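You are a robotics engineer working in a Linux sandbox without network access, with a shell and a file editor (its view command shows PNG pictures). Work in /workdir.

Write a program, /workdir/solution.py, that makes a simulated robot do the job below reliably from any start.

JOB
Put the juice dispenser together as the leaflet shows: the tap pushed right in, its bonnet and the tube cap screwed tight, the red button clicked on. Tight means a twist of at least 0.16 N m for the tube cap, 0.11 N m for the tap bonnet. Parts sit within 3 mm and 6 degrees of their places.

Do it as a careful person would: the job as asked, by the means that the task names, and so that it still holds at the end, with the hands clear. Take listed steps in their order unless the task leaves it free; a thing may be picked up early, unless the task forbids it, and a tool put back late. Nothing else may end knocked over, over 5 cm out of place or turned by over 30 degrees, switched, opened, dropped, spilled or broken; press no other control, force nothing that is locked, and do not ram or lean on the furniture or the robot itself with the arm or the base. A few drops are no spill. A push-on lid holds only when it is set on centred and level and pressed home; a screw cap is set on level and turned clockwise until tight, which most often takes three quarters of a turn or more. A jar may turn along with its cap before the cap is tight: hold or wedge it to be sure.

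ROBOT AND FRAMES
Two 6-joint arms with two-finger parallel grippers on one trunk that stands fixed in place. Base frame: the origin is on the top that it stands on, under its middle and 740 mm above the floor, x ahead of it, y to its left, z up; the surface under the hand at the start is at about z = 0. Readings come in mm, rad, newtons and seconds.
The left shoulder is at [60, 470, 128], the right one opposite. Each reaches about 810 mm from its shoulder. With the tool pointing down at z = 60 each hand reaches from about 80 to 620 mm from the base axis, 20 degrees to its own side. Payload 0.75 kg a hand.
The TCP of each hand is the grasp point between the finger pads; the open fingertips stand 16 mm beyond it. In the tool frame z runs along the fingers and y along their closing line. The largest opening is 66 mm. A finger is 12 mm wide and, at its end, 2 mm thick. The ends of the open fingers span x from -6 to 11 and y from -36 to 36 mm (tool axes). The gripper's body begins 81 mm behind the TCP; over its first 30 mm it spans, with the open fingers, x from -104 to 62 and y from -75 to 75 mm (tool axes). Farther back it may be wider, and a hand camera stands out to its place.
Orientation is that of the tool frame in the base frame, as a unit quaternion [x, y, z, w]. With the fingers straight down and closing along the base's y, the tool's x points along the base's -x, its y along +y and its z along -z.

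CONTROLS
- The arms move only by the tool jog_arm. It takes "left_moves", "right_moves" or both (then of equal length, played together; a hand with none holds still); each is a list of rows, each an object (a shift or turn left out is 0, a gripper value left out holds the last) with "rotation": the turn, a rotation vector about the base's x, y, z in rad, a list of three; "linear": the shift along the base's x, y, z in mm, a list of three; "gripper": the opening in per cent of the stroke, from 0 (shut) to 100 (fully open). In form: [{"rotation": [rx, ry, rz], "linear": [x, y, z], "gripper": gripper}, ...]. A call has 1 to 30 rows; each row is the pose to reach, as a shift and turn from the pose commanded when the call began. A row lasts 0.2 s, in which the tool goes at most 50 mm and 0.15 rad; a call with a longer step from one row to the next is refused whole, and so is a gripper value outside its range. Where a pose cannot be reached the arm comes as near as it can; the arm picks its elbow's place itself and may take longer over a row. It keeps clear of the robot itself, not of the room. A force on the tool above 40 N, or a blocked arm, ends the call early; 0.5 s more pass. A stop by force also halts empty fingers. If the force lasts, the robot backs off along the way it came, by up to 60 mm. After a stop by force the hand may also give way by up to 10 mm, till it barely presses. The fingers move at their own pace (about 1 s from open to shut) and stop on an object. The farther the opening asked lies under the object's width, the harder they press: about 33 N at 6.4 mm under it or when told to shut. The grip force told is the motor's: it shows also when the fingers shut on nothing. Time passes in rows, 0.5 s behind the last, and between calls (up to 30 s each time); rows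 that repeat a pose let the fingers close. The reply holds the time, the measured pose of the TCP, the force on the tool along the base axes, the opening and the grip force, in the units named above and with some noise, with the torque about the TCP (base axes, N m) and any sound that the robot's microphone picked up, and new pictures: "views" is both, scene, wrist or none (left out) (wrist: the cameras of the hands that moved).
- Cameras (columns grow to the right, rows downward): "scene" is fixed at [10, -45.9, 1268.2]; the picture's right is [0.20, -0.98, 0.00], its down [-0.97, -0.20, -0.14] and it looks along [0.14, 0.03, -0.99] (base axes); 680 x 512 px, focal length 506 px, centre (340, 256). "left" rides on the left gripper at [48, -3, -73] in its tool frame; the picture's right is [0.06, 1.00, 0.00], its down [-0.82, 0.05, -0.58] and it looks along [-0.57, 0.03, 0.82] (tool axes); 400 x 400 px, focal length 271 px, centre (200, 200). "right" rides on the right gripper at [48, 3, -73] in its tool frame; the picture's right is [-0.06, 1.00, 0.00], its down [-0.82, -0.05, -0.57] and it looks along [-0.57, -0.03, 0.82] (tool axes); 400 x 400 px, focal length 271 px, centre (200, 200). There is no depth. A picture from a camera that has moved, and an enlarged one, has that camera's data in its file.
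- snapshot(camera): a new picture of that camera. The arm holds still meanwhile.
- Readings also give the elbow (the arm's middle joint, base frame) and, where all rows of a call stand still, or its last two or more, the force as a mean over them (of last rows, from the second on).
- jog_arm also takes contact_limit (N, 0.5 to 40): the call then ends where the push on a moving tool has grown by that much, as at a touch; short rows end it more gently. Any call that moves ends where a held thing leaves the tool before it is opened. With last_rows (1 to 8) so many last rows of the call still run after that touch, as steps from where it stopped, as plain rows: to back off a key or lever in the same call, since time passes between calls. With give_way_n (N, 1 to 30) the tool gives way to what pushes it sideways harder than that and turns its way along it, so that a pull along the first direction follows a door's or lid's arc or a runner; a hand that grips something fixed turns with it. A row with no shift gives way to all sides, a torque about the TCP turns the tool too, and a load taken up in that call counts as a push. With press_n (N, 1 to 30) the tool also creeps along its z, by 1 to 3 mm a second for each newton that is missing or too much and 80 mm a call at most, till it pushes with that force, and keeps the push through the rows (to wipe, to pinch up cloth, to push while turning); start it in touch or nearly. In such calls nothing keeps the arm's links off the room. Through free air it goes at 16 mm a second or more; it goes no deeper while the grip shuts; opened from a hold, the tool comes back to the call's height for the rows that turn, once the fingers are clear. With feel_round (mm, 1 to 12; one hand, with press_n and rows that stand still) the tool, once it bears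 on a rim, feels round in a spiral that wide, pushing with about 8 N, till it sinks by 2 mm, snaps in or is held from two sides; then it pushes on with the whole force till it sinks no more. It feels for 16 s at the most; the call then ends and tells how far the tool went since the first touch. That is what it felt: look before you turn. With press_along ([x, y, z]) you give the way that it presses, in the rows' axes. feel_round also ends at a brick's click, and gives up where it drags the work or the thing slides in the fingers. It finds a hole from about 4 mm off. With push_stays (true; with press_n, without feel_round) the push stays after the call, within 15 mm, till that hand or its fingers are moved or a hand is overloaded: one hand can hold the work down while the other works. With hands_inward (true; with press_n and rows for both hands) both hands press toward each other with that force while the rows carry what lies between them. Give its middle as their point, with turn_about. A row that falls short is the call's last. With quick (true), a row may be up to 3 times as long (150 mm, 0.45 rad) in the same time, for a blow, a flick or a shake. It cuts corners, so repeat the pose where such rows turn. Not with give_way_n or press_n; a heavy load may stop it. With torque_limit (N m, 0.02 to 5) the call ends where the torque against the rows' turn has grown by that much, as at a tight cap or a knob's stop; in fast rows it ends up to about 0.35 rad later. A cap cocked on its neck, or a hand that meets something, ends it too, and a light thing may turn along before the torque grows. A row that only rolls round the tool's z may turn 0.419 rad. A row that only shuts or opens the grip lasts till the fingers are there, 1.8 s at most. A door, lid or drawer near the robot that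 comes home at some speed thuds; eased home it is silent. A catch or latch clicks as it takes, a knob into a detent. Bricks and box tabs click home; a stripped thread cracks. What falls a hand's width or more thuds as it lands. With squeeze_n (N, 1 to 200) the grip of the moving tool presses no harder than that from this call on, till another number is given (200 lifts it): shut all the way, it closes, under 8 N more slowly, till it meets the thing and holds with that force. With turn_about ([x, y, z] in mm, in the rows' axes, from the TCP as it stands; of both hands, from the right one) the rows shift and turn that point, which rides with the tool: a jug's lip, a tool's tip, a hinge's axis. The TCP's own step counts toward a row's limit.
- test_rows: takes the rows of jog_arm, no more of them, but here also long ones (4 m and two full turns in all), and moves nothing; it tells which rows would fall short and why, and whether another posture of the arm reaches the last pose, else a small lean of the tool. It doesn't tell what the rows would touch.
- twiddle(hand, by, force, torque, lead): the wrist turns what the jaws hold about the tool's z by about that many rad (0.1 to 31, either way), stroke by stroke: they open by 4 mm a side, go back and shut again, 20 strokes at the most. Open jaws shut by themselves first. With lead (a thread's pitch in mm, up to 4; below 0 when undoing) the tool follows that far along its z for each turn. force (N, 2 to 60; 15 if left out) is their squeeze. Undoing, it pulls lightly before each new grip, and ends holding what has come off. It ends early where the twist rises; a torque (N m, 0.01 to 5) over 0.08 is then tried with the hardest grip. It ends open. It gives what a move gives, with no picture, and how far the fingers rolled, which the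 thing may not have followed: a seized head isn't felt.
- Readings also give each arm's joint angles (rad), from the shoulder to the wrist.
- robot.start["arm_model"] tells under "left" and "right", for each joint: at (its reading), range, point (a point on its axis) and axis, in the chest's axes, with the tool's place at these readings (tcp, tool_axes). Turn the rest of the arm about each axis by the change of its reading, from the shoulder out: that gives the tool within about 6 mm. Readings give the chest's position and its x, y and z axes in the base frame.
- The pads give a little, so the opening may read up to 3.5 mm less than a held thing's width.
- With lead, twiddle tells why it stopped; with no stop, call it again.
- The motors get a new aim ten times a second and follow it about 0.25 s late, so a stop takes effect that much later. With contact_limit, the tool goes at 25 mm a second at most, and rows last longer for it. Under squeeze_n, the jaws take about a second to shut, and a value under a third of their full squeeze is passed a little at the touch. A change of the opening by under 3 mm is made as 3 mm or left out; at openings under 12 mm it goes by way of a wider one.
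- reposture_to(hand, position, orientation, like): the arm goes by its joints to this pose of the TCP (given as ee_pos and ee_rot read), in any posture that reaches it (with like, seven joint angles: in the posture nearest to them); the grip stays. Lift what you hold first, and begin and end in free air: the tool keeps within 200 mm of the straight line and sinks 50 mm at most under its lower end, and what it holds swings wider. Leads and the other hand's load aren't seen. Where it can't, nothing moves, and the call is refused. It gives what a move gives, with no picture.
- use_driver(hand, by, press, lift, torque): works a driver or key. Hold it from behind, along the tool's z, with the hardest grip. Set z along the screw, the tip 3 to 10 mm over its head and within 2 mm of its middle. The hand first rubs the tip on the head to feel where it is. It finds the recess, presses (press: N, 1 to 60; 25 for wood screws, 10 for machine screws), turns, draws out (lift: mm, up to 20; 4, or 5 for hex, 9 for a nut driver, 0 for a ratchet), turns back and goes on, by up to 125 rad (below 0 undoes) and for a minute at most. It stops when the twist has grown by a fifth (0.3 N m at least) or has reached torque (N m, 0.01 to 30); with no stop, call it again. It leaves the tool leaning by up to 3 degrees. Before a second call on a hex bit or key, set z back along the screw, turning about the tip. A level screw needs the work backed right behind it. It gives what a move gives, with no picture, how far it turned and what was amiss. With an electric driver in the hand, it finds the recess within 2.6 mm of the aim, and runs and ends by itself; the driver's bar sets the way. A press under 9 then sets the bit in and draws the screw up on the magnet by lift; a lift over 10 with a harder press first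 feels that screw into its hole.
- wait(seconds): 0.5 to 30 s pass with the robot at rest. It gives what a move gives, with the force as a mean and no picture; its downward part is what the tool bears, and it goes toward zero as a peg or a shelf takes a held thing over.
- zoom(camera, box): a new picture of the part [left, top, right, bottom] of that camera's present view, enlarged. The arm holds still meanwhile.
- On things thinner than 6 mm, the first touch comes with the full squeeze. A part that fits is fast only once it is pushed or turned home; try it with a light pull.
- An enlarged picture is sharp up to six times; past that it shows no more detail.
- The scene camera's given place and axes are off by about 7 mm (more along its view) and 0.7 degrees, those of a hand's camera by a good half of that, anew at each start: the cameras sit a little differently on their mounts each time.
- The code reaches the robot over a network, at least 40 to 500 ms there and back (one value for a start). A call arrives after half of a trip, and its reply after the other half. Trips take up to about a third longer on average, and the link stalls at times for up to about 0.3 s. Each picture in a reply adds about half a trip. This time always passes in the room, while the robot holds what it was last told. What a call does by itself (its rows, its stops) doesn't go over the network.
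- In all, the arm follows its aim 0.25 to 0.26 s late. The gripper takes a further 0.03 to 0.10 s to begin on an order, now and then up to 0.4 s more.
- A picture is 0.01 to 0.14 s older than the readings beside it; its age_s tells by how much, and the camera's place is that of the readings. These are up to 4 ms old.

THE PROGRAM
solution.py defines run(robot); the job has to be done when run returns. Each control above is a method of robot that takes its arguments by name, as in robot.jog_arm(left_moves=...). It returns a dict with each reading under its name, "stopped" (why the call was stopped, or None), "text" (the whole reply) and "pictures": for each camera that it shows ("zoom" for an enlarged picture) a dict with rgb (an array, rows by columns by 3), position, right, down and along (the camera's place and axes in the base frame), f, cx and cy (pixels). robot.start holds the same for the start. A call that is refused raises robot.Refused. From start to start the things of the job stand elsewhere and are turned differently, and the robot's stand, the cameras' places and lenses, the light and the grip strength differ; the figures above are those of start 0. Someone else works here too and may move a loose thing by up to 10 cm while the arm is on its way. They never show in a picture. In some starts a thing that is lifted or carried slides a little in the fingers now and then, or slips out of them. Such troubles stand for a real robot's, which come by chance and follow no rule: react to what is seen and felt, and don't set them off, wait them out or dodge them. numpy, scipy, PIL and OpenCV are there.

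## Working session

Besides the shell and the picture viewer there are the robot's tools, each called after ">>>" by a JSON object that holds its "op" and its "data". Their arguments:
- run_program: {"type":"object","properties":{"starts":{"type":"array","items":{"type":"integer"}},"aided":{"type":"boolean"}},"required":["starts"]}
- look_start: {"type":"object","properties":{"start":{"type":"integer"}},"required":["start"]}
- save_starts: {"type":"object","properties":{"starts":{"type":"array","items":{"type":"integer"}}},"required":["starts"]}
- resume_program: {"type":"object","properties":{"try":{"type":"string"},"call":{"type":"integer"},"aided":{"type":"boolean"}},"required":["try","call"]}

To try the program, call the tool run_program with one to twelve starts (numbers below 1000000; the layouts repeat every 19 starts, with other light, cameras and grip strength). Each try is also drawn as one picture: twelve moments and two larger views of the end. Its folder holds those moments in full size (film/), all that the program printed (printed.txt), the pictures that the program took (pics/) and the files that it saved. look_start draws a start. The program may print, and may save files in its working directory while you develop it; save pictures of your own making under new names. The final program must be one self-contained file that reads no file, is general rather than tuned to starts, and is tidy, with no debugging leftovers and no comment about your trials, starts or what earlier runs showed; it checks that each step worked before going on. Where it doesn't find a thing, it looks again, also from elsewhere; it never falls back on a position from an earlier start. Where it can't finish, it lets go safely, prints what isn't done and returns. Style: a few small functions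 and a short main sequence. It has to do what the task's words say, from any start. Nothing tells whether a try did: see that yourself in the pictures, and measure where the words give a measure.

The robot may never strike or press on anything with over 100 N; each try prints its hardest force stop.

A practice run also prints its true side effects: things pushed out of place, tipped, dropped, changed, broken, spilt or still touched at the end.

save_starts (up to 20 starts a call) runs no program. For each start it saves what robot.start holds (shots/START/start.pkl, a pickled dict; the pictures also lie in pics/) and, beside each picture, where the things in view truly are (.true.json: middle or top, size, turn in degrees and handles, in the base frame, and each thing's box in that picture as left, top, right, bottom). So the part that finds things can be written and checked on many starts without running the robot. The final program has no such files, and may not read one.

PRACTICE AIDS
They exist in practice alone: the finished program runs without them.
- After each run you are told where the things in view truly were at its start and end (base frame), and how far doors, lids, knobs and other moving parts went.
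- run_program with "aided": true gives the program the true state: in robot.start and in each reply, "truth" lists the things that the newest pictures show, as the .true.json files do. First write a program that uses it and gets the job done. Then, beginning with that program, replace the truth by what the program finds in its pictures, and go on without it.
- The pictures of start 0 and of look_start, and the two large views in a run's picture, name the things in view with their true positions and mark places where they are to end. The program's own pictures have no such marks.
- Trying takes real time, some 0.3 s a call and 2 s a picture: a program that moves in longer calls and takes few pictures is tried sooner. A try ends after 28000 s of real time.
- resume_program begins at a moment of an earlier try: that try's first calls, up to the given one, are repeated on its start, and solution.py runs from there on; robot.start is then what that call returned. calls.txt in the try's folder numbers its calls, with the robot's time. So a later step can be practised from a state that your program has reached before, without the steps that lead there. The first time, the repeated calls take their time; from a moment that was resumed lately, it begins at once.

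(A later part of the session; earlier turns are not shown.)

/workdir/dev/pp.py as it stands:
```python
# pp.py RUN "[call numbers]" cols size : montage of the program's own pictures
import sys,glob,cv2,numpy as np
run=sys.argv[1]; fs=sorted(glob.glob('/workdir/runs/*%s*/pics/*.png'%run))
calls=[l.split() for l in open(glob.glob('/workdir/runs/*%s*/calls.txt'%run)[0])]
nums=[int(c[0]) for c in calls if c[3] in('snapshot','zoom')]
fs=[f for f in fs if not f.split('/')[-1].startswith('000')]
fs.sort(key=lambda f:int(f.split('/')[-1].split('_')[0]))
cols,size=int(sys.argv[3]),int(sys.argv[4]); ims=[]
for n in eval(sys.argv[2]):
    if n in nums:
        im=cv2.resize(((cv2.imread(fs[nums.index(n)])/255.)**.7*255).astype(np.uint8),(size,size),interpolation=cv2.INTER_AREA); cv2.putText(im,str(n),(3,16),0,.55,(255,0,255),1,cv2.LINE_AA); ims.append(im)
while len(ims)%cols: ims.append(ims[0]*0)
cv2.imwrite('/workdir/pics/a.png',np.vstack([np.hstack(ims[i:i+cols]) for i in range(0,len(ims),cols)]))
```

```bash
cd /workdir; grep -v "^   \. " runs/106_start312/log.txt | grep -v withdraw | sed -n '/DROPPING button/,$p' | cut -c1-170 | grep -v " tube \| stand " | head -32; echo; grep -v "^   \. " runs/106_start322/log.txt | grep -v withdraw | sed -n '/DROPPING block/,$p' | cut -c1-170 | grep -v " tube \| stand \| tank " | head -32
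```

```text
DROPPING button at [126.4  14.7 209.4] tilt 1
  !! #848 STOP: None | heard: thud
  PEEK DROPPED
  TRUTH button [113.0, -122.0, 8.0] yaw 15.0 tilt 180 [0.0, 16.0] in seat [ 170.9  -22.  -186.3    0.     0.   102. ]
XXXX enter raised: induced drop of the button ['enter', 'drop']
> recover #851 t1855 real 1954
  fit 175 rest FAIL l button score 0.26 n 72 sur 5.0 moved [-18.5  -0.6  -5.    0.1  -4.1   0. ] vs truth [ 15.  155.7  26.3  -0.    3.9 180. ]
  fit 176 rest FAIL l button score 0.34 n 109 sur 2.7 moved [-2.1 10.3  1.1 -1.2 -1.6 -0. ] vs truth [ 23.7 138.   32.4   1.    1.2 180. ]
  fit 177 rest FAIL l button score 0.25 n 74 sur 5.2 moved [-15.3 -10.5  -6.8   1.6  -3.4   0. ] vs truth [  4.7 153.8  24.4  -1.6   3.4 180. ]
-> find button #876 t1939 real 2011
  !! #879 STOP: None | left hand out of reach, approached as far as the arm can: row 11 (row 11: the arm would meet the robot's body; short by 6.0 mm and 0.052 rad)
--> search #887 t1975 real 2031
  search button [ 115.2 -127.5   -0. ] yaw 0 err [ 2.2 -5.5 -0. ]
=== STEP 9 click the button on #897 t2014 real 2056
> fetch button #897 t2014 real 2056
-> pick right button #897 t2014 real 2057
  fit 181 rest ok r button score 0.53 n 59 sur 1.0 moved [-5.4 -2.1  0.1 -0.   0.   0. ] vs truth [  0.7   0.1   0.1   0.   -0.  180. ]
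  fit 182 rest ok r button score 0.47 n 75 sur 0.2 moved [-0.3  0.4  0.2 -0.   0.   0. ] vs truth [  1.2   0.3   0.2   0.   -0.  180. ]
  fit 183 held ok r button score 0.44 n 76 sur 0.4 moved [-1.2  2.1  0.6 10.5  6.   0. ] vs truth [  3.3   1.4   0.3 -10.8  -4.1 179. ]
         [0.31, 0.34, 0.28, 0.28, 0.32, 0.42, 0.43, 0.32, 0.45, 0.32, 0.32, 0.34, 0.3, 0.38, 0.3, 0.39, 0.32, 0.37, 0.33]
> brace left #906 t2030 real 2071
> insert right #915 t2049 real 2087
  fit 184 held FAIL r button score 0.30 n 154 sur 1.2 moved [-0.7  1.3  0.5  5.5  3.2  0. ] vs truth [  0.4  -2.6   1.   -2.8   5.7 168. ]
         [0.23, 0.25, 0.2, 0.2, 0.24, 0.27, 0.29, 0.25, 0.2, 0.23, 0.27, 0.23, 0.24, 0.19, 0.23, 0.22, 0.21, 0.23, 0.22, 0.23]
XXXX insert raised: the button is not properly in the hand ['insert', 'insert', 'line_up', 'look_at_seat', 'check_hold']
> recover #917 t2054 real 2098
-> lay_by right #925 t2079 real 2125
--> put_down right #925 t2079 real 2125
  fit 185 held ok r button score 0.49 n 76 sur 0.3 moved [ 0.1  0.1 -0.   0.1  0.  -0. ] vs truth [  1.4   2.    1.6  -0.3  -0.1 168. ]
         [0.44, 0.49, 0.37, 0.26, 0.53, 0.52]
---> release right #931 t2092 real 2135
  fit 186 rest ok r button score 0.48 n 50 sur 0.6 moved [ 1.7 -2.8  0.1 -0.  -0.  -0. ] vs truth [  1.4   1.1   0.1  -0.    0.  180. ]

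DROPPING block at [253.6  63.6 144.4] tilt 1
  PEEK DROPPED
  TRUTH block [252.0, 66.0, 123.0] yaw 91.0 tilt 0 [112.0, 133.0] in seat [  -1.    -0.3    0.    -0.    -0.  -179. ]
XXXX enter raised: induced drop of the block ['enter', 'drop']
> recover #317 t625 real 835
  fit 69 rest ok l block score 0.45 n 172 sur 3.4 moved [ 7.4 -5.1 -7.3  1.6 -3.4 -0.7] vs truth [ 6.  -6.6 16.6  0.7 -4.4 -1.3]
  fit 70 rest FAIL l block score 0.49 n 202 sur 7.2 moved [-2.9  6.8 -9.1 -0.4  3.3  1.2] vs truth [ 3.7  0.6  7.9  0.3 -1.  -0.1]
  fit 71 rest FAIL l block score 0.20 n 177 sur 3.2 moved [ 1.9  1.8 -2.8  0.7 -0.1  0. ] vs truth [ 7.8 -4.6 14.5  1.4 -4.4 -1.2]
-> find block #339 t688 real 879
--> search #350 t720 real 899
  search block MISSING
--> station_views #350 t720 real 902
--> search #376 t752 real 924
  search block MISSING
--> search #418 t906 real 1024
  search block MISSING
XXXX find raised: the block is nowhere to be seen ['find']
> recover #418 t906 real 1033
  fit 74 rest ok l block score 0.49 n 164 sur 1.6 moved [-2.   1.3 -4.5  0.   1.3  0.3] vs truth [ 4.1 -5.  12.5  0.7 -3.1 -1. ]
  fit 75 rest FAIL l block score 0.49 n 209 sur 6.8 moved [-0.1  5.9 -5.9 -0.7  2.2  1. ] vs truth [ 4.4  1.   6.9  0.  -0.9 -0. ]
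  fit 76 rest FAIL l block score 0.34 n 199 sur 3.9 moved [-3.5  3.  -4.9 -0.2  0.9  0. ] vs truth [ 0.9 -1.9  7.7  0.6 -2.1 -1. ]
-> find block #438 t966 real 1071
--> search #449 t996 real 1089
  search block MISSING
--> station_views #449 t996 real 1091
--> search #475 t1028 real 1113
  search block MISSING
--> search #510 t1152 real 1196
  search block MISSING
XXXX find raised: the block is nowhere to be seen ['find']
> recover #510 t1152 real 1203
  fit 79 rest ok l block score 0.61 n 171 sur 1.5 moved [ 0.2 -0.  -4.3 -1.4 -0.5  1.1] vs truth [ 4.5 -5.1  8.5 -0.7 -3.6  0. ]
```

```bash
cd /workdir; python3 dev/pp.py 106_start322 "range(1187,1198)" 4 400; cp pics/a.png pics/b.png; grep -v "^   \. " runs/106_start319/log.txt | grep -v withdraw | sed -n '/DROPPING bonnet/,$p' | cut -c1-170 | grep -v " tube \| stand " | head -40; cd dev; export PYTHONPATH=.:$PYTHONPATH; python3 raw.py 106_start312 "[181,182,183,184,186]" 300; cp ../pics/a.png ../pics/c.png
```

```text
DROPPING bonnet at [  82.8 -150.3  166.3] tilt 8
  !! #582 STOP: None | heard: thud
  PEEK DROPPED
  TRUTH bonnet [76.0, -200.0, 17.0] yaw -97.0 tilt 90 [-6.0, 40.0] in seat [ 264.2  -44.4 -157.3    0.     0.    -6. ]
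XXXX insert raised: induced drop of the bonnet ['insert', 'insert', 'travel', 'follow', 'j', 'drop']
> recover #585 t1167 real 1344
-> find bonnet #602 t1213 real 1375
--> search #613 t1248 real 1396
  search bonnet MISSING
--> station_views #613 t1248 real 1398
--> search #639 t1281 real 1418
  search bonnet MISSING
--> search #679 t1415 real 1502
  search bonnet [  77.8 -210.    -0.1] yaw 0 err [  1.8 -10.   -9.1]
=== STEP 7 set the bonnet on #690 t1455 real 1528
> fetch bonnet #690 t1455 real 1528
-> pick right bonnet #690 t1455 real 1529
  fit 142 rest FAIL r bonnet score 0.28 n 80 sur 2.0 moved [-8.1  8.9 -0.  -0.   0.   0. ] vs truth [-8.4 -3.6 -9.1  0.  -0.  90. ]
XXXX pick raised: the bonnet is not where it was ['pick', 'seize', 'spot']
> recover #692 t1460 real 1532
  fit 145 rest FAIL r bonnet score 0.28 n 113 sur 2.4 moved [-5.2  7.3  1.8  2.6  0.  -0. ] vs truth [-5.2 -4.3 -7.3  0.7 -2.5 90. ]
  fit 146 rest ok r bonnet score 0.32 n 123 sur 1.9 moved [ 2.2  2.7 -0.  -1.1 -5.7 -0. ] vs truth [ 3.2 -6.9 -9.1 -5.7 -0.4 90. ]
  fit 147 rest FAIL r bonnet score 0.28 n 120 sur 3.5 moved [-0.4  4.7  6.6  0.2 -0.3  0. ] vs truth [ 0.9 -2.5 -2.7 -5.9 -0.7 90. ]
-> find bonnet #714 t1521 real 1568
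--> search #727 t1562 real 1592
  search bonnet MISSING
--> station_views #727 t1562 real 1593
--> search #753 t1594 real 1613
  search bonnet MISSING
--> search #793 t1740 real 1704
  search bonnet [  69.5 -202.     0.1] yaw -0 err [-6.5 -2.  -8.9]
=== STEP 7 set the bonnet on #803 t1777 real 1730
> fetch bonnet #803 t1777 real 1730
-> pick right bonnet #803 t1777 real 1730
  fit 151 rest FAIL r bonnet score 0.30 n 76 sur 0.2 moved [-0.8 -1.2  0.   0.  -0.   0. ] vs truth [-7.  -3.4 -8.9 -0.  -0.  90. ]
XXXX pick raised: the bonnet is not where it was ['pick', 'seize', 'spot']
> recover #805 t1783 real 1734
  fit 154 rest FAIL r bonnet score 0.29 n 111 sur 1.4 moved [-0.4 -3.9 -0.2  2.7 -2.5 -0. ] vs truth [-5.8 -5.8 -9.1 -1.7 -3.3 90. ]
  fit 155 rest ok r bonnet score 0.33 n 116 sur 2.1 moved [-1.6  6.1  3.2  3.1  1.5  0. ] vs truth [-9.6  3.4 -5.7  2.3 -2.6 90. ]
  !! #824 STOP: None | right hand out of reach, approached as far as the arm can: row 30 (row 30: the arm would meet the robot's body; short by 2.0 mm and 0.052 rad)
```

View /workdir/pics/b.png

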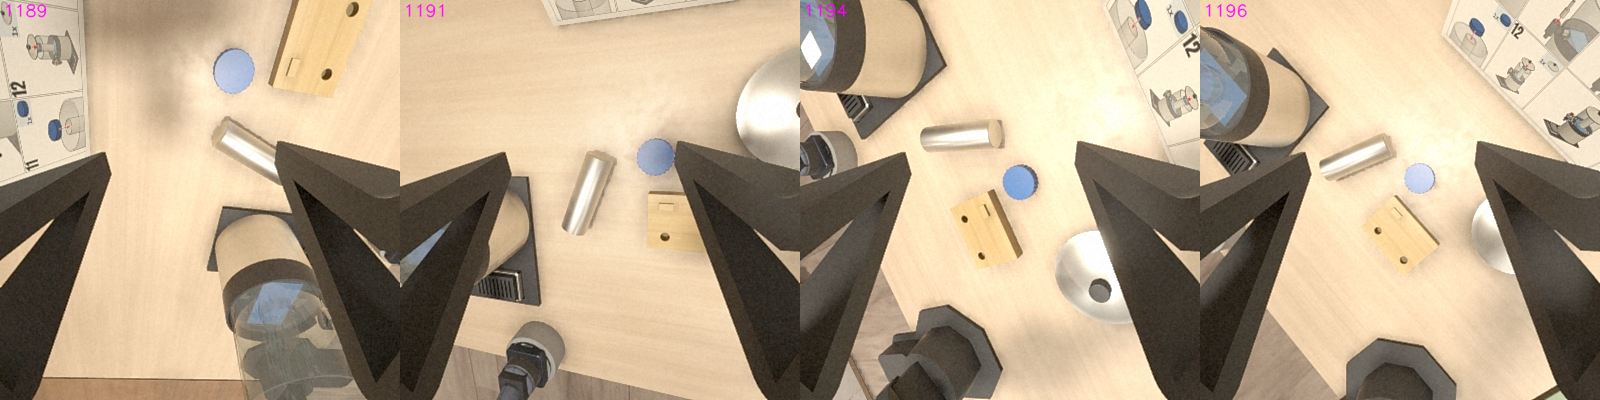

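View /workdir/pics/c.png

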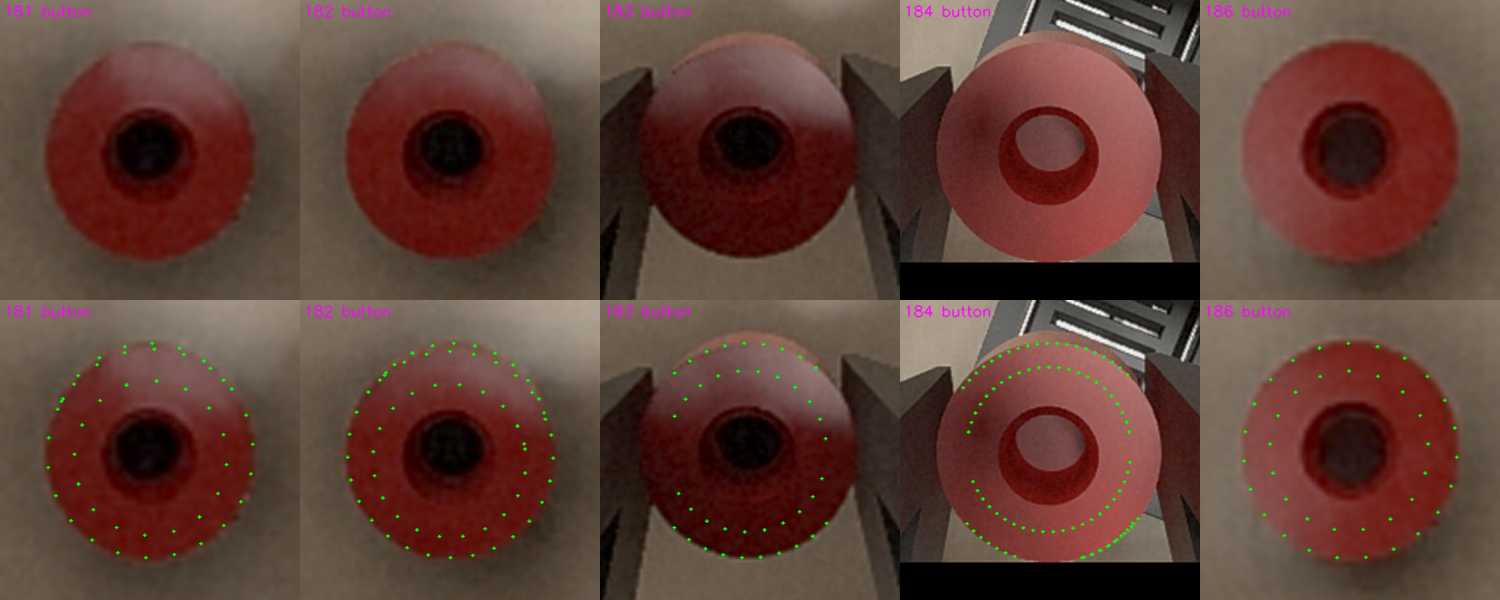

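```bash
cd /workdir; grep -v "^   \. " runs/106_start315/log.txt | grep -v withdraw | sed -n '/DROPPING tap/,/STEP 7/p' | cut -c1-170 | grep -v " tube \| stand \| tank " | head -75; echo; grep -v "^   \. " runs/106_start320/log.txt | grep -v withdraw | sed -n '/STEP 1 /,/STEP 2/p' | cut -c1-170 | grep -v " tube \| stand \| tank " | head -30
```

```text
DROPPING tap at [ 88.   59.3 158.5] tilt 1
  PEEK DROPPED
  TRUTH tap [136.0, -35.0, 16.0] yaw 78.0 tilt 72 [-6.0, 39.0] in seat [ 117.4    8.8 -139.5  -60.4   74.5   60.4]
XXXX enter raised: induced drop of the tap ['enter', 'drop']
> recover #478 t1173 real 1310
  fit 118 rest ok l tap score 0.41 n 229 sur 3.8 moved [-1.  15.   0.5  2.9  0.3  1.7] vs truth [-37.7 107.8 -56.9  61.6 -76.2 -58. ]
  fit 119 rest FAIL l tap score 0.24 n 263 sur 3.7 moved [-2.   0.5 -5.1  0.   0.5 -0.1] vs truth [-32.5 109.8 -57.2  61.8 -75.7 -57.8]
  fit 120 rest FAIL l tap score 0.23 n 252 sur 4.0 moved [-0.1 -2.  -6.  -0.4 -0.  -0.1] vs truth [-31.6 107.4 -59.2  61.3 -75.9 -58.4]
-> find tap #505 t1272 real 1367
  !! #512 STOP: None | left hand out of reach, approached as far as the arm can: row 10 (row 10: the arm would meet the robot's body; short by 2.0 mm and 0.105 rad)
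  !! #514 STOP: None | left hand out of reach, approached as far as the arm can: row 1 (row 1: the arm would meet the robot's body; short by 39.0 mm and 0.07 rad)
--> search #514 t1288 real 1377
  search tap MISSING
--> station_views #514 t1288 real 1381
  !! #515 STOP: None | left hand out of reach, approached as far as the arm can: row 1 (row 1: the arm would meet the robot's body; short by 36.0 mm and 0.052 rad)
  !! #517 STOP: None | left hand out of reach, approached as far as the arm can: row 1 (row 1: the arm would meet the robot's body; short by 31.0 mm and 0.0 rad)
  !! #519 STOP: None | left hand out of reach, approached as far as the arm can: row 1 (row 1: the arm would meet the robot's body; short by 38.0 mm and 0.052 rad)
  !! #521 STOP: None | left hand out of reach, approached as far as the arm can: row 1 (row 1: the arm would meet the robot's body; short by 31.0 mm and 0.035 rad)
  !! #523 STOP: None | left hand out of reach, approached as far as the arm can: row 1 (row 1: the arm would meet the robot's body; short by 39.0 mm and 0.07 rad)
  !! #525 STOP: None | left hand out of reach, approached as far as the arm can: row 1 (row 1: the arm would meet the robot's body; short by 40.0 mm and 0.07 rad)
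  !! #527 STOP: None | left hand out of reach, approached as far as the arm can: row 1 (row 1: the arm would meet the robot's body; short by 29.0 mm and 0.035 rad)
--> search #540 t1326 real 1413
  search tap [151.1 -39.6  12.2] yaw 174 err [15.5 17.8 -3.8]
  !! #542 STOP: None | left hand out of reach, approached as far as the arm can: row 1 (row 1: the arm would meet the robot's body; short by 41.0 mm and 0.052 rad)
  !! #552 STOP: None | left hand out of reach, approached as far as the arm can: row 1 (row 1: the arm would meet the robot's body; short by 35.0 mm and 0.052 rad)
=== STEP 5 push the tap in #554 t1375 real 1457
> fit tap #554 t1375 real 1457
-> fetch tap #554 t1375 real 1457
--> move tap #554 t1375 real 1460
---> pick left tap #554 t1375 real 1463
XXXX pick raised: the left arm finds no free way ['pick', 'seize', 'travel']
> recover #554 t1375 real 1477
  !! #558 STOP: None | left hand out of reach, approached as far as the arm can: row 1 (row 1: the arm would meet the robot's body; short by 43.0 mm and 0.07 rad)
  !! #561 STOP: None | left hand out of reach, approached as far as the arm can: row 1 (row 1: the arm would meet the robot's body; short by 27.0 mm and 0.017 rad)
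  !! #563 STOP: None | left hand out of reach, approached as far as the arm can: row 1 (row 1: the arm would meet the robot's body; short by 34.0 mm and 0.07 rad)
  !! #566 STOP: None | left hand out of reach, approached as far as the arm can: row 1 (row 1: the arm would meet the robot's body; short by 41.0 mm and 0.087 rad)
  fit 126 rest ok r tap score 0.62 n 287 sur 4.9 moved [ -4.2  -1.6  -1.1   3.1 -15.9   2.5] vs truth [ -0.4  19.3  13.  -79.7 -11.1  13.5]
  fit 127 rest ok r tap score 0.55 n 244 sur 1.8 moved [-0.5 -0.7  0.2  0.5 -0.7  0.2] vs truth [ -0.8  19.3  13.7 -79.2 -11.4  14.2]
  fit 128 rest ok r tap score 0.62 n 241 sur 1.8 moved [ 0.7  0.8 -0.2  0.  -0.6  0.4] vs truth [ -0.1  19.4  12.7 -79.4 -11.6  14.8]
  !! #575 STOP: None | left hand out of reach, approached as far as the arm can: row 1 (row 1: the arm would meet the robot's body; short by 38.0 mm and 0.052 rad)
  !! #587 STOP: None | left hand out of reach, approached as far as the arm can: row 1 (row 1: the arm would meet the robot's body; short by 34.0 mm and 0.035 rad)
=== STEP 5 push the tap in #590 t1489 real 1547
> fit tap #590 t1489 real 1547
-> fetch tap #590 t1489 real 1547
--> pick left tap #590 t1489 real 1547
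  !! #591 STOP: None | left hand out of reach, approached as far as the arm can: row 1 (row 1: the arm would meet the robot's body; short by 24.0 mm and 0.122 rad)
  fit 132 rest FAIL l tap score 0.00 n 0 sur 0.0 moved [ 0.  0.  0.  0. -0. -0.] vs truth [ -0.3  19.4  13.1 -79.4 -11.6  14.6]
XXXX pick raised: the tap is not where it was ['pick', 'seize', 'spot']
> recover #592 t1491 real 1550
  !! #596 STOP: None | left hand out of reach, approached as far as the arm can: row 1 (row 1: the arm would meet the robot's body; short by 42.0 mm and 0.07 rad)
  !! #599 STOP: None | left hand out of reach, approached as far as the arm can: row 1 (row 1: the arm would meet the robot's body; short by 40.0 mm and 0.035 rad)
  !! #601 STOP: None | left hand out of reach, approached as far as the arm can: row 1 (row 1: the arm would meet the robot's body; short by 39.0 mm and 0.017 rad)
  !! #604 STOP: None | left hand out of reach, approached as far as the arm can: row 1 (row 1: the arm would meet the robot's body; short by 39.0 mm and 0.052 rad)
  fit 135 rest ok r tap score 0.78 n 249 sur 0.6 moved [-1.4 -0.6 -0.3 -0.  -1.5 -0.3] vs truth [ -1.5  18.7  13.6 -79.2 -13.   15.5]
  fit 136 rest ok r tap score 0.63 n 245 sur 1.1 moved [ 0.1  0.7  0.8  0.2 -0.2  0.2] vs truth [ -1.7  19.5  13.2 -79.  -13.   15.8]
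  fit 137 rest ok r tap score 0.68 n 265 sur 1.7 moved [ 1.1  1.  -0.6 -0.   0.1  0.6] vs truth [ -0.3  19.1  12.2 -79.2 -12.5  16.1]
  !! #613 STOP: None | left hand out of reach, approached as far as the arm can: row 1 (row 1: the arm would meet the robot's body; short by 38.0 mm and 0.07 rad)
  !! #626 STOP: None | left hand out of reach, approached as far as the arm can: row 1 (row 1: the arm would meet the robot's body; short by 34.0 mm and 0.052 rad)
=== STEP 5 push the tap in #629 t1592 real 1613
> fit tap #629 t1592 real 1613
-> fetch tap #629 t1592 real 1613
--> move tap #629 t1592 real 1617
---> pick left tap #629 t1592 real 1620
XXXX pick raised: the left arm finds no free way ['pick', 'seize', 'travel']
> recover #629 t1592 real 1633
  !! #633 STOP: None | left hand out of reach, approached as far as the arm can: row 1 (row 1: the arm would meet the robot's body; short by 39.0 mm and 0.07 rad)
  !! #636 STOP: None | left hand out of reach, approached as far as the arm can: row 1 (row 1: the arm would meet the robot's body; short by 37.0 mm and 0.035 rad)
  !! #638 STOP: None | left hand out of reach, approached as far as the arm can: row 1 (row 1: the arm would meet the robot's body; short by 33.0 mm and 0.017 rad)
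  !! #641 STOP: None | left hand out of reach, approached as far as the arm can: row 1 (row 1: the arm would meet the robot's body; short by 34.0 mm and 0.052 rad)
  fit 143 rest ok r tap score 0.73 n 268 sur 0.4 moved [-0.9 -1.  -0.3 -0.2  0.5 -0.3] vs truth [ -1.4  18.5  13.7 -79.4 -12.4  15.4]
  fit 144 rest ok r tap score 0.64 n 240 sur 1.0 moved [ 1.2  0.8  0.3 -0.1 -0.   0.4] vs truth [ -0.4  19.3  12.9 -79.5 -12.1  15.7]
  fit 145 rest ok r tap score 0.67 n 250 sur 1.2 moved [ 0.2  0.6  0.3  0.1 -0.4  0.3] vs truth [ -0.4  19.4  12.6 -79.4 -12.2  16.2]
  !! #650 STOP: None | left hand out of reach, approached as far as the arm can: row 1 (row 1: the arm would meet the robot's body; short by 37.0 mm and 0.052 rad)
  !! #662 STOP: None | left hand out of reach, approached as far as the arm can: row 1 (row 1: the arm would meet the robot's body; short by 37.0 mm and 0.035 rad)
=== STEP 5 push the tap in #665 t1705 real 1704

=== STEP 1 fit the drip grid #191 t401 real 620
> fit grid #191 t401 real 620
-> fetch grid #191 t401 real 620
--> pick left grid #191 t401 real 621
  fit 36 rest ok l grid score 0.79 n 443 sur 0.2 moved [-0.1 -0.5 -0.  -0.   0.1 -0.1] vs truth [-2.4 -5.1 -0.2 -0.  -0.  -0.4]
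  fit 37 rest ok l grid score 0.75 n 480 sur 0.7 moved [ 0.  -0.2  0.1  0.   0.2  0.1] vs truth [-2.3 -5.3 -0.1  0.   0.2 -0.3]
  fit 38 held ok l grid score 0.71 n 463 sur 0.5 moved [-0.4  0.2  0.3 -0.1  0.4  0. ] vs truth [-2.8 -5.6 -0.1  0.3  0.6  0.1]
         [0.47, 0.7, 0.62, 0.24, 0.64, 0.26]
-> insert left #200 t416 real 637
  fit 39 held ok l grid score 0.58 n 461 sur 1.1 moved [-0.3  0.3  0.1 -0.5  0.1 -0. ] vs truth [ 1.5  2.5 -2.8 -0.3  0.5 -0.6]
         [0.42, 0.57, 0.51, 0.24, 0.52, 0.21]
  fit 41 held ok l grid score 0.65 n 462 sur 0.9 moved [ 0.3  0.2 -0.1 -0.3 -0.2  0.1] vs truth [ 2.2  2.9 -2.9  0.1  0.5 -0.4]
         [0.53, 0.64, 0.55, 0.34, 0.57, 0.24]
--> enter left #206 t435 real 659
--< enter True
-> release left #223 t454 real 673
-> is_seated left grid #226 t457 real 676
  fit 44 rest ok l grid score 0.58 n 580 sur 0.9 moved [-1.6 -0.7 -0.2 -0.4 -0.5 -0. ] vs truth [ 1.7  2.3 -1.9  0.  -0.6 -0.5]
  fit 46 rest ok l grid score 0.43 n 603 sur 2.6 moved [-0.   0.1 -0.6 -0.2 -1.6 -0.3] vs truth [ 1.9  2.5 -2.5 -0.1 -2.2 -0.8]
  fit 48 rest FAIL l grid score 0.29 n 639 sur 1.4 moved [-0.4  0.3 -0.7 -0.   0.5  0.1] vs truth [ 1.7  2.8 -3.1 -0.2 -1.6 -0.7]
  misfit [0.2 4.1 2.1 2.1]
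  TRUTH grid [119.0, 51.0, 26.0] yaw -84.0 tilt 9 [10.0, 43.0] in seat [ -1.1  -0.9   5.5   0.    0.  180. ]
-< is_seated False
XXXX fit raised: the grid does not sit in its place ['fit']
> recover #234 t485 real 705
  fit 51 rest ok l grid score 0.62 n 533 sur 1.9 moved [ 1.8  1.5  1.4  3.7 -4.8  0. ] vs truth [ 3.8  4.  -0.9  3.5 -6.8 -0.6]
  fit 52 rest ok l grid score 0.67 n 650 sur 4.9 moved [ 0.8 -1.3  0.  -2.4 -1.1  0.6] vs truth [ 4.4  2.8 -1.   1.1 -7.9 -0.2]
  fit 53 rest ok l grid score 0.59 n 669 sur 2.3 moved [-0.2 -0.1  0.3 -0.9 -0.3  0.1] vs truth [ 4.1  2.7 -0.9  0.3 -8.1 -0.3]
=== STEP 1 fit the drip grid #279 t633 real 802
> fit grid #279 t633 real 802
```

```bash
cd /workdir; ls; wc -l src/*.py; cat solution.py | head -50; ls runs | tail -30; free -m
```

```text
dev
pics
runs
shots
solution.py
src
src_old
start0
tool_a.py
tool_layouts.py
   264 src/a_geometry.py
   127 src/b_parts.py
   333 src/c_vision.py
   414 src/d_robot.py
   234 src/e_looking.py
   180 src/f_handling.py
   521 src/g_steps.py
    98 src/h_main.py
  2171 total
import sys; sys.path.insert(0,'/workdir/dev')
from dbg import *
PLANS=[dict(pan='seat',tap='seat',cap=.3),dict(grid='seat',plunger='seat',lid='seat'),dict(block='seat',bonnet='seat',lid=.5),dict(tank='seat',button='seat',cap=.5),
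dict(pan=.3,tap=.5,lid='seat'),dict(grid=.4,bonnet=.2,tube='seat'),dict(block=.4,button=.3,cap=.2),dict(pan='seat',bonnet=.4,lid=.3),dict(grid='seat',button=.5,tube=.3),
dict(block='seat',plunger=.3,tube=.15),dict(pan=.6,tap='seat',plunger=.15),dict(grid=.2,block=.7,tank=.25)]
def run(robot):
    k=ticket('a')%12; print('PLAN',PLANS[k]); S.keep=True; induce(PLANS[k])
    drive(robot,patience=8)
102_start258
102_start262
102_start263
102_start265
103_start300
103_start301
103_start302
103_start303
103_start304
103_start305
103_start306
103_start307
103_start308
103_start309
103_start310
103_start311
104_start304
105_start304
106_start312
106_start313
106_start314
106_start315
106_start316
106_start317
106_start318
106_start319
106_start320
106_start321
106_start322
106_start323
               total        used        free      shared  buff/cache   available
Mem:            3984         390        3525          13         336        3594
Swap:              0           0           0
```

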